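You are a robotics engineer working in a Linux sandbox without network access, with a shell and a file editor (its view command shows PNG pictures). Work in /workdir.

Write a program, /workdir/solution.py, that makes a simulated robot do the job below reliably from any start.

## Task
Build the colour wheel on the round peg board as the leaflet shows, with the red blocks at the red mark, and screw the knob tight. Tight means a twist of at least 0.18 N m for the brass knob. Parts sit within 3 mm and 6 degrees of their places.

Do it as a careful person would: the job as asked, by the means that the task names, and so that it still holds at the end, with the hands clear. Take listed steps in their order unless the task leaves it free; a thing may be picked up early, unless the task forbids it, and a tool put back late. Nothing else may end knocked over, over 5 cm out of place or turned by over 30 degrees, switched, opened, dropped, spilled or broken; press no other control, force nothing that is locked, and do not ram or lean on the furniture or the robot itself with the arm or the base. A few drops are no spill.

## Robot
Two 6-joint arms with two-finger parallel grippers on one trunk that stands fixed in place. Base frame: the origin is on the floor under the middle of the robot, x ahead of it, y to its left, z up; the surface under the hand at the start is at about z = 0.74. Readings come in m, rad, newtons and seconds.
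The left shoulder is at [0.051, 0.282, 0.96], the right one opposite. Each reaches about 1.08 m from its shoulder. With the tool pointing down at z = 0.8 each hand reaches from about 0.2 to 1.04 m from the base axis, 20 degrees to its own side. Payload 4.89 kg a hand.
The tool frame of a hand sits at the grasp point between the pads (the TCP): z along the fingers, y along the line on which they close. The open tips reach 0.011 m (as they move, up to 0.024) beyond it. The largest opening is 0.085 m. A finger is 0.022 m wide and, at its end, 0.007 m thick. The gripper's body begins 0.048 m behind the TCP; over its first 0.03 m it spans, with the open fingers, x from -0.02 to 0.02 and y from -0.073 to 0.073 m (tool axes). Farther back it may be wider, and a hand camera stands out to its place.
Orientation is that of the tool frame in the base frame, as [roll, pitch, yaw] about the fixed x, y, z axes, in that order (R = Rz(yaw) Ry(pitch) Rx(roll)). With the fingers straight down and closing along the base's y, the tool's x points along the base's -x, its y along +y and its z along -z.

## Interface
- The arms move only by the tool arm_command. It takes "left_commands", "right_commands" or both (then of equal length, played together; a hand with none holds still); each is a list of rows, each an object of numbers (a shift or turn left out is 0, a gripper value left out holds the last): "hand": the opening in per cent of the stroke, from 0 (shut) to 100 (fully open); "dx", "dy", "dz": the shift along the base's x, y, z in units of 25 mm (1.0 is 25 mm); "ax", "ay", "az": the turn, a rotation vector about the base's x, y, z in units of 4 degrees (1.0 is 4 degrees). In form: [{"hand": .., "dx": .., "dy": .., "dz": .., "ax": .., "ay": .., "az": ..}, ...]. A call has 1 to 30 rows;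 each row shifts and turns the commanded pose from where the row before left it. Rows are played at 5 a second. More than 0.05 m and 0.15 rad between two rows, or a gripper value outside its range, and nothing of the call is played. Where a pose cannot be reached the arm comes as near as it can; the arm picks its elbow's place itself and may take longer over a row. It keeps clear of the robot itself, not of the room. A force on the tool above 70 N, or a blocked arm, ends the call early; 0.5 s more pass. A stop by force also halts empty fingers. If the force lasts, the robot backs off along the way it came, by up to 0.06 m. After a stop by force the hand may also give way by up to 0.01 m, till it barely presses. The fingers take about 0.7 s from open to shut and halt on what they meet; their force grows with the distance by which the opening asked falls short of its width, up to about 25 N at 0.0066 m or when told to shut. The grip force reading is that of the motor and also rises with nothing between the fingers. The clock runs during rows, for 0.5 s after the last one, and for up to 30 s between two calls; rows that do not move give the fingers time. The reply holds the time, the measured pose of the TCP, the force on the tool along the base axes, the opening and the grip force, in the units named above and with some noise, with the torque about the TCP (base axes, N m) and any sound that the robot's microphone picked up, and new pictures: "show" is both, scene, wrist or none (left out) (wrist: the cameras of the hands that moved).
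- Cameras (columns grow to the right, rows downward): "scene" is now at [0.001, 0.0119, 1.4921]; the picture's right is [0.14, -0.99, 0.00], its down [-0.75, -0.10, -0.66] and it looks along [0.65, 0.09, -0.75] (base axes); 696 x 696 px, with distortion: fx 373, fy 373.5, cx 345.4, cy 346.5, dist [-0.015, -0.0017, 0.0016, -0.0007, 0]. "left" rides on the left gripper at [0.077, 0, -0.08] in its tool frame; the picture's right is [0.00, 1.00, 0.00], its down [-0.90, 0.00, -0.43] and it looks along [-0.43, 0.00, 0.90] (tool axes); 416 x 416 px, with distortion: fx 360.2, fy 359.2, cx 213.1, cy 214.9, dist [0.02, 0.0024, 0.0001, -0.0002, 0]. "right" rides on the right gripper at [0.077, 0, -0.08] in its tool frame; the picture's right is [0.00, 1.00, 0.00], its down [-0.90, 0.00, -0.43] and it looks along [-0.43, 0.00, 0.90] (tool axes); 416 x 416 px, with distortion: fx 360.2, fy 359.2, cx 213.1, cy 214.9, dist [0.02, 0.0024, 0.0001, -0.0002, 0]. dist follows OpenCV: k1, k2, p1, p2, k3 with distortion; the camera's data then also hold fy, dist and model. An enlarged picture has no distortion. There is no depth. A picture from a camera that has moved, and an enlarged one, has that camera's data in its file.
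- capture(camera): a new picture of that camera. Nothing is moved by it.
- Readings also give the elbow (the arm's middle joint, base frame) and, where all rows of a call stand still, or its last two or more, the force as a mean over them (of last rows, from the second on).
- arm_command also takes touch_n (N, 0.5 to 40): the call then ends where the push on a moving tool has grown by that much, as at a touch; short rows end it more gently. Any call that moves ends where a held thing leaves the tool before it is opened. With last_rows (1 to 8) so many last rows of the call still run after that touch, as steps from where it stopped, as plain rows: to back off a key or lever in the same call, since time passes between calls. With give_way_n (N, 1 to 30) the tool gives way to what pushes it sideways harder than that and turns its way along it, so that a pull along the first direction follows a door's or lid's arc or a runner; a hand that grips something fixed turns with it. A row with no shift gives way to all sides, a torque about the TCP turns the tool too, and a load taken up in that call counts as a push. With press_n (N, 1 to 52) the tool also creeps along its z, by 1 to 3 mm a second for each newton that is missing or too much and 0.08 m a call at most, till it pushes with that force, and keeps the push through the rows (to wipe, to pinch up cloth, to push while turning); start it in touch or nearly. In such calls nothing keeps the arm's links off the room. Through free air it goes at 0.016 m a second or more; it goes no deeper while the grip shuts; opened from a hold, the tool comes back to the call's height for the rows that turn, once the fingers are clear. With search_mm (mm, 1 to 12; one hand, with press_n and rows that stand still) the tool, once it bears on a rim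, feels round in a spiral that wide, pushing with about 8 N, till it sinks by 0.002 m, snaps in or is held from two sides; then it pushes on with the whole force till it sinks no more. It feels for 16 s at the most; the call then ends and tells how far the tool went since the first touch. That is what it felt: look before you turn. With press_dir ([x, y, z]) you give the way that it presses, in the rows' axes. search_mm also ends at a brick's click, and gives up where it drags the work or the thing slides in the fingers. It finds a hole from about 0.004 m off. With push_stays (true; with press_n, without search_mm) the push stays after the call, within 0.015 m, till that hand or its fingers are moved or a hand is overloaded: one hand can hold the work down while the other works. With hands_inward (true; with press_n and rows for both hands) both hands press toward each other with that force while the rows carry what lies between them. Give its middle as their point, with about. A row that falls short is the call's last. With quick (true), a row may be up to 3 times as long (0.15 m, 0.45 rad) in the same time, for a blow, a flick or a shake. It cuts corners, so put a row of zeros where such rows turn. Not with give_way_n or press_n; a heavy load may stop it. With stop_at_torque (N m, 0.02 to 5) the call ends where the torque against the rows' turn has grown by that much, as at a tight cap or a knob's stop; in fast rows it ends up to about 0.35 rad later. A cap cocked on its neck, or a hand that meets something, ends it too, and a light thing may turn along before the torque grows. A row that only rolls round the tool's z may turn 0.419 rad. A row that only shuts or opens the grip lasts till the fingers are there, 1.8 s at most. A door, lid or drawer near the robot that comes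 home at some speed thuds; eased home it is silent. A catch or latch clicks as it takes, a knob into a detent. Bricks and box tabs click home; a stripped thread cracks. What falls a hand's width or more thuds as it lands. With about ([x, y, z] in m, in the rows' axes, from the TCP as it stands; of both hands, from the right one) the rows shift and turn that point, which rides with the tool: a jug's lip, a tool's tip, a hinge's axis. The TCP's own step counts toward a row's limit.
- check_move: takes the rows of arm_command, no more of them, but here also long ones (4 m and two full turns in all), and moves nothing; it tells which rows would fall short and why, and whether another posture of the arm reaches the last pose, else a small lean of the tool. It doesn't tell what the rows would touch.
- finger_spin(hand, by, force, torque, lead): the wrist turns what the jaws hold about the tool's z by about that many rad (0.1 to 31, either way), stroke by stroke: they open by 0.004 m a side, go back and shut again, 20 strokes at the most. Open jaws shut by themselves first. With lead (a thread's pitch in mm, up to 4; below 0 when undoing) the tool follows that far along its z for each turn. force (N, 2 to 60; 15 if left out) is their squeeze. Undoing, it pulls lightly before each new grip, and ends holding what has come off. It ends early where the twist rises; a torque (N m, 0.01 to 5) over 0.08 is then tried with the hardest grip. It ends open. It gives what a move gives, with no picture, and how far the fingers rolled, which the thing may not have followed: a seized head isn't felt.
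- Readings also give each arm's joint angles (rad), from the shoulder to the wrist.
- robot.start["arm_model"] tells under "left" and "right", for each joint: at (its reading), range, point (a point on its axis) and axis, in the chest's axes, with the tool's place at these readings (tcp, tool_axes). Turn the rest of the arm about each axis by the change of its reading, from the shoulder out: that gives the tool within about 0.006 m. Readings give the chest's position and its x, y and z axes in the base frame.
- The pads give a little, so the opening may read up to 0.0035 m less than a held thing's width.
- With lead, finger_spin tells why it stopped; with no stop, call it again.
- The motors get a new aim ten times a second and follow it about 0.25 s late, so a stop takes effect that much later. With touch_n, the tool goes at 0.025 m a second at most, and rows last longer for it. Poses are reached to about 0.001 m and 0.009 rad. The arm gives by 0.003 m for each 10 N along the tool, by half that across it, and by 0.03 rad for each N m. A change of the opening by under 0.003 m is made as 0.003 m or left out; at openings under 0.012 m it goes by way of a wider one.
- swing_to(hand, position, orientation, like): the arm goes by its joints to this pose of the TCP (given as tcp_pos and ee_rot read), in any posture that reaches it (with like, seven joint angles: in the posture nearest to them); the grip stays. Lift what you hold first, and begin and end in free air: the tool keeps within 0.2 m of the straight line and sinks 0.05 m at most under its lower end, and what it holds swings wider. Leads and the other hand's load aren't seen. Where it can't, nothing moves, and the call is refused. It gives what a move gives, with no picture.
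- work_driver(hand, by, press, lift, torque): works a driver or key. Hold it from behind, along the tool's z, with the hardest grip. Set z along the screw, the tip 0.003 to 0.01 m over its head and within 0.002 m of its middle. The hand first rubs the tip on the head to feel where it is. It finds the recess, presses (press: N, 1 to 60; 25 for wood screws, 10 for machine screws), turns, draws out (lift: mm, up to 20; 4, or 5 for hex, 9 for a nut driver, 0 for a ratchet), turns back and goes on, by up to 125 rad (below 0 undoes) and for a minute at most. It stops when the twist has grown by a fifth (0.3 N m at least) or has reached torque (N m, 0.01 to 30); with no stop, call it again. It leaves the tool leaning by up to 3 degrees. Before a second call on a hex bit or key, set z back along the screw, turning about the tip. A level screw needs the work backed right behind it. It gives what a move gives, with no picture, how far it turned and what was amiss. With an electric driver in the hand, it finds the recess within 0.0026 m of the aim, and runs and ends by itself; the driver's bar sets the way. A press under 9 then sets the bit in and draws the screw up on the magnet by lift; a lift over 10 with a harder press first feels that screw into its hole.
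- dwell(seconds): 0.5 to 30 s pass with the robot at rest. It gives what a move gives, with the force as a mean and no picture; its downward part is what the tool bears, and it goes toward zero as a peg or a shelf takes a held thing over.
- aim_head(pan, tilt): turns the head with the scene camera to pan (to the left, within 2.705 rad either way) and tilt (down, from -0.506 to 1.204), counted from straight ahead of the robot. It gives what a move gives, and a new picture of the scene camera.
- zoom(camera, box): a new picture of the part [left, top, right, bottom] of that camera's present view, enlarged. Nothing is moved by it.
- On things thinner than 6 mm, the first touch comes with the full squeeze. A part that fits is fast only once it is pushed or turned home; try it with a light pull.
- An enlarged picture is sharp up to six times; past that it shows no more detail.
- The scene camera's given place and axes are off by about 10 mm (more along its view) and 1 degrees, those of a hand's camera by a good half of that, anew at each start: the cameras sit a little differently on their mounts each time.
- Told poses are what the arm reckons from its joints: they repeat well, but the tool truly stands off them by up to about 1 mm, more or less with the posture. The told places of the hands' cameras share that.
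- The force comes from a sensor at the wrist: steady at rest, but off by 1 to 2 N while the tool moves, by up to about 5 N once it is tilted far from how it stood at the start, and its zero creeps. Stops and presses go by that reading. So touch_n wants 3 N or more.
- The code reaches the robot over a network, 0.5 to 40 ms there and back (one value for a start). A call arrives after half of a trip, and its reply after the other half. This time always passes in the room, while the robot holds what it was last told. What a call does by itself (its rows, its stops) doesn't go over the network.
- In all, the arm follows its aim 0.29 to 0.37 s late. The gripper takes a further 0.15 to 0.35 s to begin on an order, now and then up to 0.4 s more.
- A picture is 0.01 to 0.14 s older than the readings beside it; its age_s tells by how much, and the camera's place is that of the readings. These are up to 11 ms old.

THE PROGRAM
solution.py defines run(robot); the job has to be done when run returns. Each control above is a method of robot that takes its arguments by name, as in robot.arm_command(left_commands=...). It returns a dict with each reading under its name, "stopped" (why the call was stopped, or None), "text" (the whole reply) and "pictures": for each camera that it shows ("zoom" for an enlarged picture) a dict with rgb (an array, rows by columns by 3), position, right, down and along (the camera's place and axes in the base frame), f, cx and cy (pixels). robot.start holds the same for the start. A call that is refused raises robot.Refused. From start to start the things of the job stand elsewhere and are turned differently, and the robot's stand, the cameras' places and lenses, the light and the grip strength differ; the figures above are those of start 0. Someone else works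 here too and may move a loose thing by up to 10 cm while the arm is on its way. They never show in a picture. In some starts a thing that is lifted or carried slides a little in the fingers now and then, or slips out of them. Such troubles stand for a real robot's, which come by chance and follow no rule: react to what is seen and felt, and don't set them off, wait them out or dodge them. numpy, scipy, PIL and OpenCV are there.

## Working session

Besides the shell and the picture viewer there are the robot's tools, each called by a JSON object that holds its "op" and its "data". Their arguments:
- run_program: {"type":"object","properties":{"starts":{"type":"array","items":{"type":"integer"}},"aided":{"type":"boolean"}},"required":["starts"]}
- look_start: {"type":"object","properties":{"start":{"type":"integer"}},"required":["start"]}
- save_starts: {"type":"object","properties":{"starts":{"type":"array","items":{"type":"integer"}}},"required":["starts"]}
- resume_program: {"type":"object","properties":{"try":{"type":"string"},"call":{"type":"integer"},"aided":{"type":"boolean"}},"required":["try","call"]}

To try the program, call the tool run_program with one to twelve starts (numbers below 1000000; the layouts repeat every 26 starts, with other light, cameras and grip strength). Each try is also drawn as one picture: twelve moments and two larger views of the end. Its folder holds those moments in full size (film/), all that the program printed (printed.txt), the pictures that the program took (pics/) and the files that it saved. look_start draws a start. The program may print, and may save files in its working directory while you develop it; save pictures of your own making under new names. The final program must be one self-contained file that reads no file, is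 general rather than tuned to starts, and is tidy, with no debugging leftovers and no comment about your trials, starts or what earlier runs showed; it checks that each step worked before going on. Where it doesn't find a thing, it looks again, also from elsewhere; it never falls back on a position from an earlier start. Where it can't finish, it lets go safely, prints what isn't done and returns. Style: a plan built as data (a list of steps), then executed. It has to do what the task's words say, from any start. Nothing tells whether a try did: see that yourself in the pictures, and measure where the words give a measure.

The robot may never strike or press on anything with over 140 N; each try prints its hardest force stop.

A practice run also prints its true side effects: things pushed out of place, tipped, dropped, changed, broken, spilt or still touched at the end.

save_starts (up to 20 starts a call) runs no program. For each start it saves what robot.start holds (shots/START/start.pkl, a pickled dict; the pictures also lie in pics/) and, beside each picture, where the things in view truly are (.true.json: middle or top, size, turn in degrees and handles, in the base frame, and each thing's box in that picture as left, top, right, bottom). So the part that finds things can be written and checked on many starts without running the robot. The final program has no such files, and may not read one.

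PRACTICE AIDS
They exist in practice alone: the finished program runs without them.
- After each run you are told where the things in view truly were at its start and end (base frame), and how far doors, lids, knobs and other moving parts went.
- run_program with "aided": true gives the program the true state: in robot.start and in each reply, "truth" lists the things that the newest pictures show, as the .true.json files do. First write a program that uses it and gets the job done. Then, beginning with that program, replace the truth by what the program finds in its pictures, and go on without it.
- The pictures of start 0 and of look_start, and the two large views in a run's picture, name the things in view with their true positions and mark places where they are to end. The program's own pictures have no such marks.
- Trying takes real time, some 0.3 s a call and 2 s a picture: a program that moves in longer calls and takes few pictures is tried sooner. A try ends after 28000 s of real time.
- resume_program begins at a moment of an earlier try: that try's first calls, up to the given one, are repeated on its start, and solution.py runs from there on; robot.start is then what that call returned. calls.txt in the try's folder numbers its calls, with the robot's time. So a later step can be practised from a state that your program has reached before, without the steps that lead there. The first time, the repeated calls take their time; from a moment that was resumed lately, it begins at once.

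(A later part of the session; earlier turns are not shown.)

```bash
cd /workdir/dev; cat p4_find.py
```

```text
# ---------------------------------------------------------------- finding things in a picture

# For each round of a search: the share of poses that is kept, the size of a brood and its spread.
SEARCH_ROUNDS = ((1, 1, 0.3), (0.04, 6, 0.25), (0.015, 12, 0.2), (0.007, 20, 0.16),
                 (0.004, 30, 0.13), (0.002, 40, 0.1), (0.002, 40, 0.08))


def level_grid(low, high, z, pitch):
    x, y = np.meshgrid(np.arange(low[0], high[0], pitch), np.arange(low[1], high[1], pitch), indexing="ij")
    return np.stack([x, y, np.full_like(x, z)], -1)


def of_hue(tints, hue, strengths, width=20 * DEG):
    """Which tints are of this hue and strength."""
    near = abs(np.angle(tints * np.exp(-1j * hue))) < width
    return near & (abs(tints) > strengths[0]) & (abs(tints) < strengths[1])


def white_of(views, points):
    """A camera's colour cast, from points most of which lie on the grey table."""
    tints = np.concatenate([view.colours(points)[1][view.sees(points)] + view.white for view in views])
    tints = tints[abs(tints) <= np.percentile(abs(tints), 70)]
    return np.median(tints.real) + 1j * np.median(tints.imag)


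def find_rim(view, z):
    """How well the best place for the board's round wooden rim fits the picture, and that place."""
    pitch = 3 * MM
    grid = level_grid((0.4, -0.8), (1.3, 0.8), z, pitch)
    wood = of_hue(view.colours(grid)[1], WOOD_HUE, (0.25, 0.95), 15 * DEG) - 0.3
    wood = wood * view.sees(grid.reshape(-1, 3)).reshape(wood.shape)
    out = norm(np.mgrid[-50:51, -50:51], axis=0) * pitch - BOARD_RADIUS
    inner, outer = (out < 0) & (out > -15 * MM), (out > 0) & (out < 24 * MM)
    score = cv2.filter2D(wood, -1, inner / inner.sum() - outer / outer.sum(), borderType=cv2.BORDER_CONSTANT)
    return score.max(), grid[np.unravel_index(score.argmax(), score.shape)]


def find_board(views, z, seated=()):
    """The board's rough pose, from its rim, the red mark and the blocks on it; or None."""
    probes = [((x * MM, y * MM, 0), WHEEL["red"] * DEG) for x in (102, 107, 112, 117) for y in (-10, 0, 10)]
    probes += [(part.seat[:3, 3] + part.kind.height * UP, part.hue) for part in seated if not part.kind.is_round] * 3
    spots, hues = (np.array(column) for column in zip(*probes))
    yaws = np.arange(180) * 2 * DEG
    middles, votes = [], np.zeros(len(yaws))
    for view in views:
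        score, middle = find_rim(view, z)
        if score > 0.45:
            points = np.array([apply(flat(*middle, yaw), spots) for yaw in yaws])
            votes += (of_hue(view.colours(points)[1], hues, (0.2, 9)) & view.inside(view.project(points))).sum(1)
            middles.append(middle)
    if not middles:
        return None
    votes = ndimage.uniform_filter1d(votes, 7, mode="wrap")
    return flat(*np.median(middles, axis=0), np.angle(np.exp(1j * yaws[votes >= 0.85 * votes.max()]).sum()))


def rough_mount(views, z):
    """The shift of a camera from its told place with which its pictures show the board in one size and place."""
    def rims(depth):
        return [find_rim(view.remounted(pose(depth * UP)), z) for view in views]

    depth = max(np.arange(-40, 41, 8) * MM, key=lambda depth: sum(score for score, _ in rims(depth)))
    middles = np.array([middle[:2] for _, middle in rims(depth)])
    slopes = np.vstack([np.hstack([np.eye(2), -view.told[:2, :2]]) for view in views])
    return pose((*np.linalg.lstsq(slopes, middles.ravel(), rcond=None)[0][2:], depth))


def in_sight(view, part, frame, bodies=()):
    """The share of a part that the picture can show."""
    return view.sees(apply(frame, part.kind.solid.corners), bodies).mean()


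def looks_like(view, part, frame, bodies=()):
    """Whether a part at this pose shows that part's colour."""
    kind, middle = part.kind, part.middle(frame)
    inner = middle + 0.7 * (apply(frame, kind.solid.skin[::3]) - middle)
    inner = inner[view.sees(inner, bodies)]
    if len(inner) < 8:
        return False
    light, tints = view.colours(inner)
    if not kind.is_bored:
        return of_hue(tints, part.hue, kind.strengths, 14 * DEG).mean() > 0.45
    around = view.colours(middle + ring(kind.solid.radius + 20 * MM, 0))[0]
    shade = np.exp(np.percentile(light, 65) - np.median(around))
    return np.median(abs(tints)) < kind.strengths[1] and kind.shades[0] < shade < kind.shades[1]


def confirm(views, part, guess, bodies=(), reaches=(7, 4, 2, 1.5)):
    """The fit of a part that lies near the guess, or None if the pictures do not bear it out."""
    kind = part.kind
    spreads = (8 * MM, 8 * MM, 0, 0, 0, 0 if kind.is_round and tilt_of(guess) < DEG else 10 * DEG)
    fit = fit_pose(views, kind.solid.edges, guess, spreads, reaches, bodies, pose(part.middle(guess)))
    return fit if fit.support > (0.45 if kind.is_round else 0.6) and fit.count >= 20 else None


class Clues:
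    """What one picture shows of one part: its colour, the steps in colour and the dark holes."""

    def __init__(self, view, part):
        self.view, self.kind = view, part.kind
        tints, light = view.tint(view.logs), view.logs.mean(2)
        weak, strong = part.kind.strengths
        colour = cv2.GaussianBlur(view.contrast, (0, 0), 1.0)
        if part.kind.is_bored:
            # Grey parts differ little from the table, and a disc's upright face may be in shade.
            grey = (abs(tints) < strong) & view.uncovered
            shade = np.exp(light - np.percentile(light[grey], 65)) if grey.any() else light
            like = 1.0 * (grey & (shade > part.kind.shades[0]) & (shade < part.kind.shades[1]))
            may_be = np.maximum(like, 0.8 * grey * (part.kind is not HUB))
            steps = 1.0 * (norm(np.gradient(colour, axis=(0, 1)), axis=(0, 3)) > 2 + view.grain)
            likely = (like + 0.1 * may_be) * np.clip(cv2.GaussianBlur(steps, (0, 0), 10) / 0.1, 0.02, 1)
        else:
            like = may_be = likely = (0.5 * of_hue(tints, part.hue, (weak, 1.2 * strong), 14 * DEG)
                                      + 0.5 * of_hue(tints, part.hue, (0.7 * weak, 1.6 * strong), 20 * DEG))
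        self.like, self.may_be, self.likely = (cv2.GaussianBlur(image, (0, 0), 1.2).ravel()
                                               for image in (like, may_be, likely))
        self.colour, self.light, self.uncovered = colour.reshape(-1, 3), light.ravel(), view.uncovered.ravel()

    def index(self, pixels):
        size = len(self.view.rgb)
        return np.clip(pixels + 0.5, 0, size - 1).astype(int) @ (1, size)

    def likeness(self, points, unseen):
        spots = self.index(self.view.project(points))
        return np.where(self.uncovered[spots], self.likely[spots], unseen)

    def holes(self, frames):
        """For each pose: above zero where its socket or bore shows dark, below zero where it should and does not."""
        local = inv(self.view.frame) @ frames
        scores = np.zeros(len(frames))
        for normal, mouth in self.kind.mouths:
            spots = self.index(self.view.pixels(apply_each(local, mouth)))
            depth = self.light[spots[:, 1:]].min(1) - self.light[spots[:, 0]]
            shows = (unit(inv(local)[:, :3, 3] - mouth[0]) @ normal > 0.25) & self.uncovered[spots[:, 0]]
            scores += shows * (np.clip(depth / 0.3, 0, 1) - 0.45)
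        return scores

    def scores(self, frames, spread):
        """How well each pose's outline parts the right colour from another, and its holes show dark."""
        view, solid = self.view, self.kind.solid
        local = inv(view.frame) @ frames
        eyes = inv(local)[:, :3, 3]
        points, _, *normals = solid.edges[::3].transpose(1, 0, 2)
        one, other = (eyes @ normal.T > (normal * points).sum(1) for normal in normals)
        which, rows = np.nonzero(one != other)
        rim = view.pixels(apply_each(local, points)[which, rows])
        step = spread * (rim - view.pixels(apply_each(local, solid.middle[None]))[which, 0])
        inner, outer = self.index(rim - step), self.index(rim + step)
        change = norm(self.colour[inner] - self.colour[outer], axis=1)
        each = self.may_be[inner] * (1 - 0.3 * self.like[outer]) * change / (change + 8)
        each = np.where(self.uncovered[inner] & self.uncovered[outer], each, 0.25)
        outlines = np.bincount(which, each, len(frames)) / np.bincount(which, minlength=len(frames)).clip(1)
        return outlines + 0.25 * self.holes(frames)


def right_way_up(views, part, frame):
    """The pose or its upturned twin: a block's socket tells them apart, and a bored part is alike either way."""
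    twins = np.array([frame, frame @ part.kind.flip])
    if not part.kind.is_round:
        return twins[np.argmax(sum(Clues(view, part).holes(twins) for view in views))]
    return twins[int(part.kind.is_bored and frame[2, 2] < 0)]


def search_pose(views, part, middles, level, upright=False):
    """Poses about these middles in which the pictures may show the part, and their scores; the best first.

    Many poses are drawn at random. In each round the better ones are kept, and
    each gives way to the best of a brood of poses near it.
    """
    solid, dice = part.kind.solid, np.random.default_rng(0)
    clues = [Clues(view, part) for view in views]
    unseen = 0.5 * (len(views) > 1)
    chances = np.prod([clue.likeness(middles, unseen) + 0.05 * unseen for clue in clues], 0)
    if chances.sum() < 3:
        return []
    count = 4000 if upright else 40000 // len(views)
    play = np.array([1, 1, 0, 0, 0, 1] if upright else [1] * 6)
    rests = np.array([laid(face) for face in part.kind.faces[:1 if upright else 6]])
    tips = dice.normal(size=(count, 3)) * dice.choice([0, 0.5], (count, 1)) * play[3:]
    axes = turns(dice.uniform(-np.pi, np.pi, (count, 1)) * UP) @ turns(tips) @ dice.choice(rests, count)
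    frames = solid.posed(dice.choice(middles, count, p=chances / chances.sum()), axes, level)
    for share, brood, spread in SEARCH_ROUNDS:
        frames = np.repeat(frames[:max(round(share * count), 10)], brood, 0)
        moves = dice.normal(size=(len(frames), 6)) * spread * play
        moves[::brood] = 0
        frames = solid.posed(frames[:, :3] @ (*solid.middle, 1) + 0.011 * moves[:, :3],
                             turns(0.7 * moves[:, 3:]) @ frames[:, :3, :3], level)
        scores = np.mean([clue.scores(frames, spread) for clue in clues], 0)
        best = scores.reshape(-1, brood).argmax(1) + np.arange(0, len(frames), brood)
        best = best[np.argsort(-scores[best])]
        frames, scores = frames[best], scores[best]
    return list(zip(frames, scores))


def find_held(view, solid, guess, pinch_point):
    """The pose of a body that may have slid and swung between the pads, or None."""
    steady = fit_pose([view], solid.edges, guess, (3 * MM, 0.5 * MM, 3 * MM, 0.3 * DEG, 0.5 * DEG, 0.3 * DEG),
                      (10, 6, 3, 2, 1.5), pivot=pinch_point)
    if steady.support > 0.85:
        return steady.frame
    starts = [pinch_point @ nudge((x * MM, 0, z * MM, 0, swing * DEG, 0)) @ inv(pinch_point) @ guess
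              for x in (0, -6, 6) for z in (0, 6) for swing in (0, -12, 12, -25, 25)]
    fits = [fit_pose([view], solid.edges, start, (3 * MM, 0.5 * MM, 3 * MM, 0.5 * DEG, 6 * DEG, 0.5 * DEG),
                     (10, 6, 3, 2, 1.5), pivot=pinch_point) for start in starts]
    best = max(fits, key=lambda fit: fit.support - 0.3 * norm(rotvec(inv(guess) @ fit.frame)))
    best = best if best.support > steady.support + 0.15 else steady
    return best.frame if best.support > 0.45 else None
```

```bash
cd /workdir/dev; cat p5_world.py
```

```text
# ---------------------------------------------------------------- what is known of the table

BOARD_PLAY = (2 * MM, 2 * MM, 0.7 * MM, 0, 0, DEG)
SEAT_PLAY = (0.5 * MM, 0.5 * MM, 4 * MM, 4 * DEG, 4 * DEG, 2 * DEG)
LOOSE_PLAY = (4 * MM, 4 * MM, 4 * MM, 10 * DEG, 10 * DEG, 10 * DEG)
LOW_CLUTTER = 0.09
TALL_CLUTTER = 0.3
LEAFLET_LEAN = 30 * DEG


class World:
    """The board, the parts, the bare table and the things on it that are no part of the job."""

    def __init__(self):
        self.level = TABLE_GUESS
        self.board = None
        self.parts = kit()
        self.clutter = np.zeros((0, 3))
        self.top = np.zeros((0, 3))
        self.bare = np.zeros((0, 3))
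        self.uncharted = set()

    def named(self, name):
        return next(part for part in self.parts if part.name == name)

    def seated(self):
        return [part for part in self.parts if part.seated]

    def loose(self):
        return [part for part in self.parts if not part.seated and part.frame is not None]

    def lost(self):
        return [part for part in self.parts if not part.seated and part.frame is None]

    def free_pegs(self):
        return [part.seat for part in self.parts if not part.seated and not part.kind.is_round]

    def place_of(self, part):
        return self.board @ part.seat if part.seated else part.frame

    def on_board(self, part):
        return apart(self.place_of(part), self.board) < BOARD_RADIUS

    def neighbours(self, part):
        """The parts that may keep a hand from this one, the nearest first."""
        middle = part.middle(part.frame)
        others = self.loose() + (self.seated() if self.on_board(part) else [])
        distances = {other: norm(other.middle(self.place_of(other)) - middle) for other in others if other is not part}
        return sorted((other for other in distances if distances[other] < 0.12), key=distances.get)

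    def bodies(self, but=None):
        """The post and the parts, as pairs of solid and pose."""
        placed = [part for part in self.seated() + self.loose() if part is not but]
        return [(POST, self.board)] + [(part.kind.solid, self.place_of(part)) for part in placed]

    def cloud(self, but=None, bold=False):
        """Points on everything that a hand must keep clear of.

        Bold, the clutter is taken to lean back as the leaflet does, and to end a little short of the part.
        """
        bodies = self.bodies(but) + [(BOARD, self.board)] + [(PEG, self.board @ seat) for seat in self.free_pegs()]
        clutter = self.clutter
        if bold:
            clutter = clutter + np.outer(clutter[:, 2] - self.level, (np.tan(LEAFLET_LEAN), 0, 0))
            clutter = clutter[norm(clutter - but.middle(but.frame), axis=1) > 0.05]
        return np.vstack([clutter] + [apply(frame, solid.skin) for solid, frame in bodies])

    def board_edges(self, but=None):
        pegs = [moved_edges(seat, PEG_TOP) for seat in self.free_pegs() if but is None or seat is not but.seat]
        tops = [moved_edges(part.seat, part.kind.top_edges[::2]) for part in self.seated() if part is not but]
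        return np.concatenate([RIM_AND_MARK, *pegs, *tops])

    def calibrate(self, views, level_known):
        """Corrects the board's pose from one camera's pictures, and tells that camera's mount and colour cast."""
        around = apply(self.board, np.vstack([ring(r, -BOARD_HEIGHT, 90) for r in (0.15, 0.165, 0.18)]))
        white, z = white_of(views, around), self.board[2, 3]
        for view in views:
            view.white = white
        mount = rough_mount(views, z)
        board = find_board([view.remounted(mount) for view in views], z)
        if board is None:
            return None
        spreads = [6 * MM] * 3 + [0.7 * DEG] * 3 + [0.01, 0.01, MM if level_known else 4 * MM, 3 * DEG]
        for edges, reaches in ((RIM_AND_MARK, (24, 16, 10, 6, 3, 2)), (self.board_edges(), (3, 2, 1.5, 1.5))):
            fit = fit_edges([(view, edges, [(POST, board)]) for view in views],
                            lambda v: [(view.told @ mount @ nudge(v), board @ flat(*v[6:])) for view in views],
                            spreads, reaches)
            board, mount = board @ flat(*fit.values[6:]), mount @ nudge(fit.values)
        if fit.support < 0.55:
            return None
        self.board = board
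        return mount, white

    def track_board(self, view, but=None, reaches=(6, 3, 2, 1.5)):
        """Corrects the board's pose from a picture, and tells whether the picture bears it out."""
        guess = pose((*self.board[:2, 3], self.level + BOARD_HEIGHT), self.board[:3, :3])
        fit = fit_pose([view], self.board_edges(but), guess, BOARD_PLAY, reaches, self.bodies())
        found = fit.support > 0.5 and fit.count >= 60
        if found:
            self.board = fit.frame
        return found

    def in_seat(self, views, part):
        """Whether the pictures show the part in its seat."""
        seat, solid = self.board @ part.seat, part.kind.solid
        fit = fit_pose(views, solid.edges, seat, SEAT_PLAY, (9, 5, 3, 2, 1.5), self.bodies(part))
        lifts = (apply(fit.frame, solid.corners) - apply(seat, solid.corners))[:, 2]
        is_down = -6 * MM < lifts.min() and lifts.max() < (4 * MM if part.kind.is_round else 2.5 * MM)
        return fit.support > 0.55 and fit.count >= 20 and is_down

    def room(self, part, middles):
        """Those of the points at which a part's middle could be: over the table, and not inside another thing."""
        tall = self.clutter[self.clutter[:, 2] > self.level + 0.9 * TALL_CLUTTER]
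        middles = middles[near_to(middles, self.top, 0.03) & ~near_to(middles, tall, 0.011)]
        for solid, frame in self.bodies(part)[1:] + [(BOARD, self.board)]:
            near = np.flatnonzero(norm(middles - apply(frame, solid.middle), axis=1) < solid.radius + 4 * MM)
            middles = np.delete(middles, near[solid.distance(apply(inv(frame), middles[near])) < 4 * MM], 0)
        return middles

    def in_view(self, view, heights):
        """Points at these heights over the table that the picture shows well."""
        points = np.vstack([level_grid(view.eye - 0.3, view.eye + 0.3, self.level + height, 3 * MM).reshape(-1, 3)
                            for height in heights])
        return points[view.faces(points) & view.inside(view.project(points))]

    def discover(self, view, part):
        """Looks in a picture for a part that stands upright on the table."""
        middles = self.room(part, self.in_view(view, [part.kind.height / 2]))
        for guess, score in search_pose([view], part, middles, self.level, upright=True)[:1]:
            fit = confirm([view], part, guess)
            if (fit and fit.support > (0.62 if part.kind.is_bored else 0.78) and score > 0.4
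                    and in_sight(view, part, fit.frame) > 0.8 and looks_like(view, part, fit.frame)):
                part.frame = fit.frame

    def glimpse(self, view, part, ruled_out):
        """Where a picture may show the part, however it lies; or None."""
        middles = self.room(part, self.in_view(view, np.arange(6, 80, 9) * MM))
        for spot in ruled_out:
            middles = middles[norm((middles - spot)[:, :2], axis=1) > 0.03]
        found = search_pose([view], part, middles, self.level)
        return part.middle(found[0][0]) if found and found[0][1] > 0.5 else None

    def identify(self, views, part, spot):
        """Finds from pictures taken all around a spot how the part lies there, if it does."""
        kind, bodies = part.kind, self.bodies(part)
        if norm(part.middle(self.board @ part.seat) - spot) < 0.03 and self.in_seat(views, part):
            part.seated = True
            return
        middles = self.room(part, spot + np.mgrid[-48:49:3, -48:49:3, -40:41:4].reshape(3, -1).T * MM)
        middles = middles[middles[:, 2] > self.level]
        guesses = search_pose(views, part, middles, self.level)[:3]
        if not guesses:
            return
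        # The place is found more surely than the turn, so a second search keeps to that place.
        near = norm(middles - part.middle(guesses[0][0]), axis=1) < 9 * MM
        fits = []
        for guess, score in guesses + search_pose(views, part, middles[near], self.level)[:4]:
            pivot = pose(part.middle(guess))
            fits.append((fit_pose(views, kind.solid.edges, guess, LOOSE_PLAY, (6, 4, 2.5, 1.5), bodies, pivot), score))
        fit, score = max(fits, key=lambda pair: pair[0].support + 3 * pair[1])
        resting = confirm(views, part, self.at_rest(part, fit.frame), bodies)
        if resting and (resting.support > fit.support - 0.08 or part.strays(fit.frame, resting.frame) < 2 * MM):
            fit = resting
        if fit.support > 0.62 and score > 0.4 and any(looks_like(view, part, fit.frame, bodies) for view in views):
            part.frame = right_way_up(views, part, fit.frame)

    def at_rest(self, part, frame):
        """The pose in which the part would lie on the table with its lowest face."""
        normals = part.kind.faces @ frame[:3, :3].T
        axes = laid(normals[normals[:, 2].argmin()]) @ frame[:3, :3]
        return part.kind.solid.posed(part.middle(frame) * (1, 1, 0), axes[None], self.level)[0]

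    def observe(self, view, but=None):
        """Corrects the loose parts that a picture shows, and marks as lost those that are gone."""
        for part in self.loose():
            bodies = self.bodies(part)
            if part is not but and view.faces(part.frame[:3, 3]) and in_sight(view, part, part.frame, bodies) > 0.7:
                fit = confirm([view], part, part.frame, bodies)
                if fit:
                    part.frame = fit.frame
                elif not looks_like(view, part, part.frame, bodies):
                    part.lose(part.frame)

    def chart(self, view):
        """Finds the bare table in a picture from the head, and how high the rest may stand."""
        free = self.bare_pixels(view)
        grid = level_grid((0.3, -0.9), (1.35, 0.9), self.level, 0.015).reshape(-1, 3)
        table = cv2.erode(cv2.fillConvexPoly(0 * free, cv2.convexHull(cv2.findNonZero(free)), 1), np.ones((9, 9)))
        grid = grid[(sample(table, view.project(grid))[:, 0] > 0) & view.sees(grid)]
        heights = np.arange(0, TALL_CLUTTER, 0.015)
        columns = grid[:, None] + heights[:, None] * UP
        low, tall = (np.cumsum(sample(mask, view.project(columns))[..., 0], axis=1) == 0
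                     for mask in (free, cv2.morphologyEx(free, cv2.MORPH_CLOSE, np.ones((71, 71)))))
        self.top, self.bare, self.uncharted = grid, grid[~low[:, 0]], set(self.lost())
        self.clutter = columns[tall[:, -1:] | (low & (heights <= LOW_CLUTTER))]

    def bare_pixels(self, view):
        """The pixels that show the grey table or the kit, as far as they join up with the board."""
        light = cv2.GaussianBlur(view.logs.mean(2), (0, 0), 1.0)
        free = ((abs(view.tint(view.logs)) < 0.14) & (norm(np.gradient(light), axis=0) < 0.022)).astype(np.uint8)
        known = np.zeros_like(free)
        for solid, frame in self.bodies() + [(BOARD, self.board)]:
            cv2.fillConvexPoly(known, view.outline(solid, frame), 1)
        joined = cv2.morphologyEx(free, cv2.MORPH_OPEN, np.ones((3, 3))) | cv2.dilate(known, np.ones((11, 11)))
        regions = ndimage.label(joined)[0]
        column, row = view.project(self.board[:3, 3]).round().astype(int)
        return cv2.morphologyEx((regions == regions[row, column]).astype(np.uint8), cv2.MORPH_CLOSE, np.ones((9, 9)))
```

```bash
cd /workdir/dev; cat p6_hand.py
```

```text
# ---------------------------------------------------------------- arms and hands

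STROKE = 85 * MM
ARM_LENGTH = 0.817
WRIST_LINK = 0.1
WRIST_OFFSET = 0.134
WRIST_RADIUS = 0.065
HAND_LENGTH = 0.242
ROLL_LIMIT = 2.9
TILT_LIMIT = 66 * DEG
FINGER = Solid(np.vstack([cuboid((-11, 0, -6), (11, 7, 0)), cuboid((-11, 0, -38), (11, 13, -6)),
                          cuboid((-14, 0, -70), (14, 31, -46))]))
KNUCKLE = Solid(cuboid((-20, 30, -80), (20, 56, -42)))


class Mishap(Exception):
    """A step did not go as planned, and is to be begun again."""


def fingertip(gap):
    """How far the fingers reach beyond the TCP at this opening."""
    return np.sqrt(0.0575 ** 2 - (gap / 2 - 0.0057) ** 2) - 0.033


def fingers(tool, gap):
    """The bodies that stand in front of a hand's camera."""
    return [(solid, tool @ flat(0, 0, fingertip(gap), side) @ pose((0, offset, 0)))
            for solid, offset in ((FINGER, gap / 2), (KNUCKLE, 0)) for side in (0, np.pi)]


def hand_boxes(gap):
    """The half of the hand on the tool's +y side, as pairs of low and high corners."""
    y, z = gap / 2 / MM, fingertip(gap) / MM
    return MM * np.array([((-11, y, z - 6), (11, y + 7, z)),
                          ((-11, y, z - 38), (11, y + 13, z - 5)),
                          ((-14, y, z - 46), (14, y + 20, z - 38)),
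                          ((-14, y, z - 75), (14, y + 31, z - 46)),
                          ((-20, 0, -100), (20, 0.3 * y + 60, -48)),
                          ((-57, 0, -250), (42, 42, -80)),
                          ((40, 0, -117), (100, 16, -82))])


def lowest(tools, gap):
    """The height of the hand's lowest point."""
    boxes, ups = hand_boxes(gap), tools[..., 2, :3]
    downhill = np.where((False, True, False), -abs(ups), ups)
    return (downhill @ boxes.mean(1).T - abs(ups) @ np.ptp(boxes, axis=1).T / 2).min(-1) + tools[..., 2, 3]


class Arm:
    """The build of one arm, with its elbow up and the middle link of its wrist pointing outward."""

    def __init__(self, side, start):
        self.side = side
        self.outward = 1 if side == "left" else -1
        chest = pose(start["chest position"], np.transpose(start["chest axes"]))
        self.shoulder = apply(chest, np.array(start["arm_model"][side]["point"][0]))

    def wrist(self, place, along):
        """The places of the wrist's three joints, and the direction of its middle link."""
        offset = -self.outward * WRIST_OFFSET
        last = place - HAND_LENGTH * along
        x, y, _ = np.moveaxis(last - self.shoulder, -1, 0)
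        across = heading(np.arctan2(y, x) - np.arcsin(offset / np.hypot(x, y)) + np.pi / 2)
        link = unit(np.cross(along, across))
        middle = last - WRIST_LINK * link
        return np.stack([middle - offset * across, middle, last]), link

    def roll(self, tools):
        link = self.wrist(tools[..., :3, 3], tools[..., :3, 2])[1]
        return np.arctan2((link * tools[..., :3, 1]).sum(-1), -(link * tools[..., :3, 0]).sum(-1))

    def slack(self, tools):
        """How much farther than to these poses the arm could stretch."""
        return ARM_LENGTH - norm(self.wrist(tools[..., :3, 3], tools[..., :3, 2])[0][0] - self.shoulder, axis=-1)

    def spare(self, tools):
        """As slack, but below zero where the wrist would pass a stop or come near to folding flat."""
        along = tools[..., :3, 2]
        joints = self.wrist(tools[..., :3, 3], along)[0]
        sideways = abs((unit(joints[1] - joints[0]) * along).sum(-1))
        free = (abs(self.roll(tools)) < ROLL_LIMIT) & (sideways < 0.8) & (-along[..., 2] > np.cos(TILT_LIMIT))
        return np.where(free, self.slack(tools), -1.0)

    def within_reach(self, tools):
        """The poses, drawn toward the shoulder as far as need be."""
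        tools = tools.copy()
        for _ in range(4):
            short = np.maximum(3 * MM - self.slack(tools), 0)
            tools[..., :2, 3] += short[..., None] * unit(self.shoulder[:2] - tools[..., :2, 3])
        return tools

    def line(self, a, b, pitch):
        """Poses on the straight way from a to b, without a; the last joint never passes its stop."""
        rolls = self.roll(a), self.roll(b)
        swing = np.hypot(rolls[1] - rolls[0], norm(b[:3, 2] - a[:3, 2]))
        count = int(np.ceil(max(norm(b[:3, 3] - a[:3, 3]), 0.3 * swing, MM) / pitch))
        shares = np.arange(1, count + 1)[:, None] / count
        place, along = (a[:3, k] + shares * (b[:3, k] - a[:3, k]) for k in (3, 2))
        along = unit(along)
        link = self.wrist(place, along)[1]
        roll = rolls[0] + shares * (rolls[1] - rolls[0])
        x = -link * np.cos(roll) - np.cross(along, link) * np.sin(roll)
        tools = np.tile(np.eye(4), (count, 1, 1))
        tools[:, :3] = np.stack([x, np.cross(along, x), along, place], -1)
        return self.within_reach(tools)

    def clearance(self, tools, gap, cloud, level, load=None):
        """How near hand, wrist and load (a solid and its pose in the tool) come to the cloud or the table."""
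        boxes = hand_boxes(gap)
        middles, halves = boxes.mean(1), (boxes[:, 1] - boxes[:, 0]) / 2
        least = 0.04
        for tool in tools:
            joints = self.wrist(tool[:3, 3], tool[:3, 2])[0]
            high = cloud[cloud[:, 2] > joints[:, 2].min() - WRIST_RADIUS - least]
            if len(high):
                least = min(least, cdist(joints, high).min() - WRIST_RADIUS)
            least = min(least, lowest(tool, gap) - level, joints[:, 2].min() - WRIST_RADIUS - level)
            if load:
                least = min(least, apply(tool @ load[1], load[0].corners)[:, 2].min() - level)
            near = (cloud - tool[:3, 3]) @ tool[:3, :3]
            near = near[(abs(near[:, 0] - 0.02) < 0.11) & (abs(near[:, 1]) < 0.1) & (near[:, 2] < 0.1)]
            if not len(near):
                continue
            if load:
                least = min(least, load[0].distance(apply(inv(load[1]), near)).min())
            near[:, 1] = abs(near[:, 1])
            out = abs(near[:, None] - middles) - halves
            least = min(least, (norm(np.maximum(out, 0), axis=-1) + np.minimum(out.max(-1), 0)).min())
        return least


class Hand(Arm):
    """One arm of the robot with its gripper and its camera."""

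    def __init__(self, side, robot, readings):
        super().__init__(side, robot.start)
        self.robot = robot
        self.readings = readings
        self.aim = self.tool
        self.mount = np.eye(4)
        self.white = 0j
        self.lens = inv(self.tool) @ View(robot.start["pictures"][side], self.mount).told
        self.home = pose((0.42, self.outward * 0.58, 1.1), pointing_down(np.pi / 2))
        self.part = None
        self.hold = None

    @property
    def tool(self):
        angles = self.readings[f"{self.side}_ee_rot"]
        return pose(self.readings[f"{self.side}_tcp_pos"], Rotation.from_euler("xyz", angles).as_matrix())

    @property
    def gap(self):
        return self.readings[f"{self.side}_finger_gap"]

    @property
    def twist(self):
        return self.readings[f"{self.side}_torque"][2]

    @property
    def is_out(self):
        return apart(self.aim, self.home) > 0.02

    @property
    def load(self):
        return self.part and (self.part.kind.solid, self.hold)

    def call(self, control, **arguments):
        try:
            reply = getattr(self.robot, control)(**arguments)
        except self.robot.Refused as refusal:
            raise Mishap(f"{control} was refused: {refusal}") from refusal
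        self.readings.update(reply)
        return reply

    def follow(self, tools, gap=None, **options):
        """Plays a row for each pose, and tells why the arm stopped early, if it did."""
        rows = []
        for a, b in zip([self.aim, *tools], tools):
            steps = (*(b[:3, 3] - a[:3, 3]) / (25 * MM), *rotvec(b @ inv(a)) / (4 * DEG))
            rows.append({key: round(float(step), 5) for key, step in zip(("dx", "dy", "dz", "ax", "ay", "az"), steps)})
        if gap is not None:
            rows[0]["hand"] = float(min(100 * gap / STROKE, 100))
        stopped = None
        for first in range(0, len(rows), 30):
            options[f"{self.side}_commands"] = rows[first:first + 30]
            stopped = self.call("arm_command", **options)["stopped"]
            if stopped:
                break
        self.aim = self.tool if stopped else tools[-1]
        return stopped

    def glide(self, *corners, gap=None):
        """Goes through free air, more gently with a load, and comes to rest at each corner."""
        legs = [self.line(a, b, 0.035 if self.part else 0.07) for a, b in zip([self.aim, *corners], corners)]
        stopped = self.follow([tool for leg in legs for tool in (*leg, leg[-1])], gap, quick=True)
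        if stopped:
            raise Mishap(stopped)
        # Rows count from the commanded pose, which is never told, so aim is drawn toward the readings.
        miss = inv(self.aim) @ self.tool
        share = 0.4 if norm(miss[:3, 3]) < 1.5 * MM else 1.0
        self.aim = self.aim @ nudge(share * np.r_[miss[:3, 3], rotvec(miss)])
        if norm(miss[:3, 3]) > 10 * MM:
            raise Mishap(f"the {self.side} arm falls short")

    def feel(self, *corners, force=7.0, pitch=4 * MM):
        """Goes slowly along the corners, and tells why it stopped early, if it did."""
        legs = [self.line(a, b, pitch) for a, b in zip([self.aim, *corners], corners)]
        return self.follow(np.concatenate(legs), touch_n=force)

    def search(self):
        """Feels round in a spiral, pressing down, till what is held sinks in."""
        self.follow([self.aim] * 2, press_n=9, search_mm=3, press_dir=[0, 0, -1])
        self.aim = self.tool

    def set_gap(self, gap):
        self.follow([self.aim], gap)

    def look(self):
        picture = self.call("capture", camera=self.side)["pictures"][self.side]
        return View(picture, self.mount, fingers(self.tool, self.gap), self.white)


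def pointing_down(yaw, lean=0.0):
    """The tool's axes for closing along the heading yaw; a lean above zero lifts the camera."""
    return turn((yaw - np.pi / 2) * UP) @ np.diag([-1.0, 1.0, -1.0]) @ turn((0, lean, 0))
```

```bash
cd /workdir/dev; cat p7_plan.py
```

```text
# ---------------------------------------------------------------- choosing grips and ways

LEANS = np.array([0, 15, -15, 25, -25, 35, -35, 45, -45]) * DEG
OPEN_TO_TAKE = 11 * MM
OPEN_TO_LEAVE = 6 * MM
APPROACH = 30 * MM
LOOK_BACK = 85 * MM
LIFT = 20 * MM
SPARE = 6 * MM


@dataclass(eq=False)
class Grip:
    tool: np.ndarray    # in the part's frame
    width: float
    cost: float = 0.0


@dataclass
class Move:
    hand: Hand
    grip: Grip
    target: np.ndarray
    cost: float


def pinch(middle, yaw, lean, gap, floor, top):
    """The tool pose whose pads bear about the middle, between the heights floor and top."""
    axes = pointing_down(yaw, lean)
    pad = (np.mgrid[-11:12, 0:1, -36:1].reshape(3, -1).T * MM + fingertip(gap) * UP) @ axes.T
    lift = floor - pad[:, 2].min()
    bearing = pad[pad[:, 2] + lift < top]
    return pose((*(middle - (bearing.min(0) + bearing.max(0)) / 2)[:2], lift), axes)


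def grips_of(kind, leans=LEANS, askew=False):
    """Grips on two opposite faces; askew adds those on a block's end and the corner across from it."""
    if kind.is_round:
        yaws = np.arange(0, 360, 15)
    else:
        yaws = np.array([0, 180, 67.5, 247.5, 112.5, 292.5][:6 if askew else 2])
    grips = []
    for yaw in yaws * DEG:
        axis, corners = heading(yaw), kind.solid.corners
        spans = corners @ axis
        middle = (spans.min() + spans.max()) / 2 * axis
        on_corner = not kind.is_round and abs(axis[1]) > 0.1
        if on_corner:
            corner = corners[np.argmax(spans * np.sign(axis[0]) + 0.01 * corners[:, 0])]
            middle += corner - (corner @ axis) * axis
        for lean in leans:
            tool = pinch(middle, yaw, lean, np.ptp(spans), kind.floor, kind.height)
            grips.append(Grip(tool, np.ptp(spans), (lean / 0.5) ** 2 - min(lean, 0) + 3 * on_corner))
    return grips


@cache
def grips_all_round(kind):
    """Grips from every side, for a part that lies anyhow; those that bear on an edge cost more."""
    solid, upright = kind.solid, grips_of(kind, askew=True)
    grips = upright + [Grip(kind.flip @ grip.tool, grip.width, grip.cost) for grip in upright]
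    pads = np.mgrid[-1:2:2, -10:11:2, -33:0:2].reshape(3, -1).T[:, (1, 0, 2)]
    yaws = np.arange(0, 360, 30) if kind.is_round else np.array([0, 67.5, 90, 112.5, 180, 247.5, 270, 292.5])
    for axis, swing in product((UP, -UP, *heading(yaws * DEG)), np.arange(0, 360, 15) * DEG):
        axes = laid(axis).T @ turn((-np.pi / 2, 0, 0)) @ turn((0, swing, 0))
        spans = (solid.corners - solid.middle) @ axes
        breadth, width, _ = np.ptp(spans, axis=0)
        on_edge = not kind.is_round and abs(axis[1]) > 0.1
        if width > STROKE - OPEN_TO_LEAVE:
            continue
        for aside, depth in product((0, -0.22, 0.22), (-6 * MM, 0, 6 * MM, 12 * MM)):
            tips = pose(solid.middle, axes) @ pose((aside * breadth, spans[:, 1].min() + width / 2, depth))
            bearing = solid.distance(apply(tips, pads * (MM, width / 2, MM))) < (1.2 if on_edge else 0.3) * MM
            count = bearing.reshape(2, -1).all(0).sum()
            if count >= 10:
                cost = 30 / count + 2 * abs(aside) + 6 * on_edge
                grips.append(Grip(backed(tips, fingertip(width)), width, cost))
    return grips


@cache
def releases(kind):
    """The axes with which a part may be let go, and their costs.

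    It may be tipped as long as it still falls on the face that is meant; a
    face costs more the more often the part has to be turned again from it.
    """
    tips = [angle * DEG * heading(way) for angle in (15, 30, 45) for way in np.arange(16) * np.pi / 8]
    found = []
    for face, tip in product(kind.faces[:1] if kind.is_bored else kind.faces, [np.zeros(3), *tips]):
        further = turn(tip + 10 * DEG * unit(tip)) @ laid(face)
        if kind.solid.falls_on(-further[2]) @ face > 0.96:
            regrips = 1 + face[2] + 0.5 * (not kind.is_round and abs(face[0]) > 0.9)
            found.append((turn(tip) @ laid(face), 12 * regrips + 5 * norm(tip)))
    return [np.array(column) for column in zip(*found)]


def lets_go(tools, gap, level):
    """At which poses the hand can open over the table, with neither finger under the part."""
    steep_enough = tools[:, 2, 2] < -np.cos(TILT_LIMIT)
    return steep_enough & (abs(tools[:, 2, 1]) < 0.42) & (lowest(tools, gap) > level + MM)


def spun(frame, kind):
    """The pose; for a round part, all its turns about its axis."""
    return frame @ np.array([flat(0, 0, 0, yaw * DEG) for yaw in range(0, 360, 15 if kind.is_round else 360)])


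def rise_of(part):
    """From how high over its seat a part is lowered."""
    return (POST_HEIGHT - part.seat[2, 3] if part.kind.is_round else part.kind.height) + 6 * MM


def lift_of(world, part):
    """How high a part is first lifted from where it lies."""
    return rise_of(part) if world.on_board(part) else LIFT


def reach_cost(hand, tools, rise):
    """Grows as the arm nears its full stretch or the hand lies flat; infinite where it cannot work at the pose."""
    spare = np.minimum(hand.spare(raised(tools, rise)), hand.spare(backed(tools, APPROACH)))
    steep = 10 * np.maximum(tools[..., 2, 2] + 0.7, 0)
    return np.where(spare > SPARE, np.maximum(1 - spare / 0.04, 0) * 2 + steep, np.inf)


@cache
def seat_grips(kind):
    """Beside the post the hand has to lean, and over the knob it has to stand upright."""
    return grips_of(kind, {PALE: LEANS[5:], KNOB: LEANS[:1]}.get(kind, LEANS))


class Planner:
    """Plans one part's moves while everything else stays where it is."""

    def __init__(self, world, hands, part, bold=False):
        self.world, self.hands, self.part = world, hands, part
        self.start = part and world.place_of(part)
        self.lift = LIFT if self.start is None else lift_of(world, part)
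        self.cloud = world.cloud(part, bold)
        self.known = {}

    def crowding(self, hand, tool, gap):
        """Grows as the open hand nears other things on its way in or out; infinite where it would touch."""
        key = (hand.side, tool.round(4).tobytes(), gap)
            tools = [backed(tool, distance) for distance in (0, 0.01, APPROACH, LOOK_BACK)]
            room = hand.clearance(tools, min(gap, STROKE), self.cloud, self.world.level)
            self.known[key] = np.inf if room < 0.8 * MM else 3 * max(1 - room / (6 * MM), 0) ** 2

    def best(self, start, targets, grips, rise, costs=0.0, hands=None, accept=None):
        """The cheapest move from the start, or from the hand if there is none, to one of the targets."""
        hands = hands or self.hands
        holds = np.array([grip.tool for grip in grips])
        puts = targets[:, None] @ holds
        # After a failure, chance has a say, so that the same grip is not tried again and again.
        failures = self.part.failures if self.part else 0
        whims = np.random.default_rng(failures).uniform(0, failures, len(grips))
        table = []
        for hand in hands:
            picks = hand.tool if start is None else start @ holds
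            cost = np.reshape(costs, (-1, 1)) + whims + [grip.cost for grip in grips] + reach_cost(hand, puts, rise)
            cost += 0.3 * abs(hand.roll(puts) - hand.roll(picks)) + 0.1 * abs(hand.roll(picks) - hand.roll(hand.tool))
            cost += 0 if start is None else reach_cost(hand, picks, self.lift)
            table.append(cost + (hand.side == "right"))
        table = np.array(table)
        choice, least, budget = None, np.inf, len(self.known) + 1500
        for h, t, g in zip(*np.unravel_index(np.argsort(table, axis=None), table.shape)):
            hand, grip, cost = hands[h], grips[g], table[h, t, g]
            if cost >= least or len(self.known) > budget:
                break
            if start is not None:
                cost += self.crowding(hand, start @ grip.tool, grip.width + OPEN_TO_TAKE)
            if cost < least:
                cost += self.crowding(hand, puts[t, g], grip.width + OPEN_TO_LEAVE)
            if cost < least and (accept is None or accept(targets[t])):
                choice, least = Move(hand, grip, targets[t], cost), cost
        return choice

    def to_seat(self, start):
        part = self.part
        return self.best(start, spun(self.world.board @ part.seat, part.kind), seat_grips(part.kind), rise_of(part))

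    def spots(self, near, keep_out, elbow_room):
        """Points on the bare table with room for the part, and what it costs to take it there."""
        bare = self.world.bare[::2]
        room = cKDTree(np.vstack([self.cloud, keep_out])[:, :2]).query(bare[:, :2])[0] - self.part.kind.solid.radius
        inland = cKDTree(self.world.bare).query_ball_point(bare, 0.055, return_length=True) > 38
        stretch = np.min([norm(bare - hand.shoulder, axis=1) for hand in self.hands], 0)
        costs = 5 * norm(bare - near[:3, 3], axis=1) + 40 * np.maximum(elbow_room - room, 0)
        usable = (room > 12 * MM) & inland & (stretch < 0.95)
        return bare[usable], costs[usable], stretch[usable]

    def to_handy_spot(self, keep_out):
        """A move to a spot from which the part can go straight to its seat."""
        part = self.part
        points, costs, _ = self.spots(self.start, keep_out, 0.03)
        yaws = np.arange(0, 360, 360 if part.kind.is_round else 30) * DEG
        spots = np.array([flat(*point, yaw) for point in points for yaw in yaws]).reshape(-1, 4, 4)
        grips = seat_grips(part.kind)
        holds = np.array([grip.tool for grip in grips])
        seats = spun(self.world.board @ part.seat, part.kind)[:, None] @ holds
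        costs = np.repeat(costs, len(yaws)) + np.min(
            [reach_cost(hand, spots[:, None] @ holds, LIFT) + [grip.cost for grip in grips]
             + reach_cost(hand, seats, rise_of(part)).min(0) for hand in self.hands], axis=(0, 2))
        order = np.argsort(costs)[:60 if part.kind.is_round else 900]
        targets, costs = spots[order], costs[order]
        if part.kind.is_round:
            targets = np.reshape([spun(spot, part.kind)[::2] for spot in targets], (-1, 4, 4))
            costs = np.repeat(costs, 12)
        return self.best(self.start, targets, grips_of(part.kind, askew=True), LIFT, costs,
                         accept=cache_by_pose(self.to_seat))

    def to_open_spot(self, keep_out, holder=None):
        """A move to an open spot that leaves the part upright, or as few turns from it as can be."""
        part, level = self.part, self.world.level
        start, hands = (None, [holder]) if holder else (self.start, self.hands)
        grips = [Grip(inv(holder.hold), holder.gap)] if holder else self.open_grips()
        points, costs, stretch = self.spots(holder.tool if holder else start, keep_out, 0.07)
        costs += 15 * np.maximum(stretch - 0.72, 0)
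        chosen = scattered(points, costs, 0.05)[:10]
        if not grips or not chosen:
            return None
        axes, prices = releases(part.kind)
        rests = part.kind.solid.posed(np.zeros(3), axes, level)
        clear = np.array([lets_go(rests @ grip.tool, grip.width + OPEN_TO_LEAVE, level) for grip in grips])
        places = np.array([flat(x, y, 0, yaw) for x, y, _ in points[chosen] for yaw in np.arange(12) * 30 * DEG])
        costs = np.repeat(costs[chosen] - costs.min(), 12)
        moves = []
        for k in np.argsort(prices):
            if any(move.cost < prices[k] + 2 for move in moves):
                break
            if clear[:, k].any():
                usable = [grip for grip, is_clear in zip(grips, clear[:, k]) if is_clear]
                moves += filter(None, [self.best(start, places @ rests[k], usable, LIFT, costs + prices[k], hands)])
        return min(moves, key=lambda move: move.cost, default=None)

    def open_grips(self):
        """The grips with which a hand can get at the part as it lies."""
        grips = grips_all_round(self.part.kind)
        tools = self.start @ np.array([grip.tool for grip in grips])
        reached = np.array([np.isfinite(reach_cost(hand, tools, self.lift)) for hand in self.hands]).T
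        return [grip for grip, tool, by in zip(grips, tools, reached)
                if any(can and self.crowding(hand, tool, grip.width + OPEN_TO_TAKE) < np.inf
                       for hand, can in zip(self.hands, by))]

    def from_hand(self, hand, targets, rise):
        """The best of the targets for the part as the hand now holds it."""
        return self.best(None, targets, [Grip(inv(hand.hold), hand.gap)], rise, hands=[hand])


def scattered(points, costs, distance):
    """The indices of the cheapest points, leaving out those near a cheaper one."""
    chosen = []
    for index in np.argsort(costs):
        if not chosen or norm(points[chosen] - points[index], axis=1).min() > distance:
            chosen.append(index)
    return chosen


def cache_by_pose(function):
    known = {}

    def cached(frame):
        key = frame.tobytes()
        if key not in known:
            known[key] = function(frame)
        return known[key]
    return cached


def route(world, hand, goal, gap):
    """The corners of the lowest way to the goal that stays clear of everything."""
    start, cloud = hand.aim, world.cloud()

    def room(tools):
        return hand.clearance(tools, max(gap, hand.gap), cloud, world.level, hand.load)

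    wanted = min(0.014, room([start]) - MM, room([goal]) - MM)
    best, most = None, -np.inf
    for height in world.level + np.array([0, 0.075, 0.1, 0.125, 0.15, 0.18, 0.22, 0.28, 0.36]):
        tops = [hand.within_reach(raised(end, height - end[2, 3])) for end in (start, goal) if height > end[2, 3] + MM]
        corners = [*tops, goal]
        found = room(np.concatenate([hand.line(a, b, 0.012) for a, b in zip([start, *corners], corners)]))
        if found >= wanted:
            return corners
        if found > most:
            best, most = corners, found
    return best


def viewpoint(world, hand, point, distance, roll=None, slant=0.0, bearing=None):
    """A free tool pose whose camera looks at the point with about this roll, slant and bearing; or None."""
    roll = hand.roll(hand.tool) if roll is None else roll
    tilts = [angle * heading(way) for angle in (15, 25, 35, 48) for way in np.arange(0, 360, 20) * DEG]
    cameras = np.array([pose(point, turn(tilt * DEG) @ pointing_down(yaw)) @ pose(-distance * UP)
                        for tilt in [np.zeros(3), *tilts] for yaw in np.arange(0, 360, 20) * DEG])
    tools, sights = cameras @ inv(hand.lens), cameras[:, :3, 2]
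    if bearing is None:
        costs = 3 * abs(np.arccos(-sights[:, 2].clip(-1, 1)) - slant)
    else:
        costs = 8 * norm(sights - np.sin(slant) * heading(bearing) + np.cos(slant) * UP, axis=1)
    costs += (abs(hand.roll(tools) - roll) + 2 * np.arccos(-tools[:, 2, 2].clip(-1, 1)) ** 2
              + np.where(hand.spare(tools) > 0.015, 0, np.inf))
    cloud = world.cloud()
    for index in np.argsort(costs)[:min(150, np.isfinite(costs).sum())]:
        if hand.clearance([tools[index]], STROKE, cloud, world.level, hand.load) > 0.02:
            return tools[index]
    return None


def board_shift(world, hands, origin):
    """The cheapest shift of the board that brings all empty seats within reach, and the parts in its way."""
    works = [raised(world.board @ part.seat @ np.array([grip.tool for grip in seat_grips(part.kind)]), rise_of(part))
             for part in world.parts if not part.seated or part.kind is KNOB]

    def spare(shifts):
        moves = np.array([pose(shift) for shift in shifts])[:, None]
        return np.min([np.max([hand.spare(moves @ tools) for hand in hands], axis=(0, 2)) for tools in works], axis=0)

    if spare([np.zeros(3)]) > 1.3 * SPARE:
        return np.zeros(3), []
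    shifts = level_grid((-0.14, -0.14), (0.141, 0.141), 0, 0.007).reshape(-1, 3)
    ends = world.board[:2, 3] + shifts[:, :2]
    costs = norm(shifts, axis=1) + 3 * np.maximum(norm(ends - origin[:2, 3], axis=1) - 0.04, 0)
    costs[spare(shifts) < 3 * SPARE] = np.inf

    def in_the_way(points):
        tree = cKDTree(points[:, :2])
        return np.minimum(tree.query(ends)[0], tree.query((ends + world.board[:2, 3]) / 2)[0]) < BOARD_RADIUS + 6 * MM

    blocked = {part: in_the_way(apply(part.frame, part.kind.solid.skin)) for part in world.loose()}
    costs += 0.03 * sum(blocked.values()) + (in_the_way(world.clutter) if len(world.clutter) else 0)
    best = np.argmin(costs)
    return shifts[best] if costs[best] < 1 else None, [part for part in blocked if blocked[part][best]]


def to_post(world, hands, shift):
    """A move that grips the post, over all that is on it, and shifts the board by it."""
    stack = [part.seat[2, 3] + part.kind.height for part in world.seated()]
    floor = max([45 * MM, *stack]) + 3 * MM
    grips = []
    for yaw, lean in product(np.arange(0, 360, 15) * DEG, LEANS[:5]):
        athwart = abs(np.cross(heading(yaw), unit(shift))[2])
        grips.append(Grip(pinch(np.zeros(3), yaw, lean, 8 * MM, floor, POST_HEIGHT), 8 * MM, abs(lean) + athwart))
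    return Planner(world, hands, None).best(world.board, shifted(world.board, shift)[None], grips, LIFT)
```

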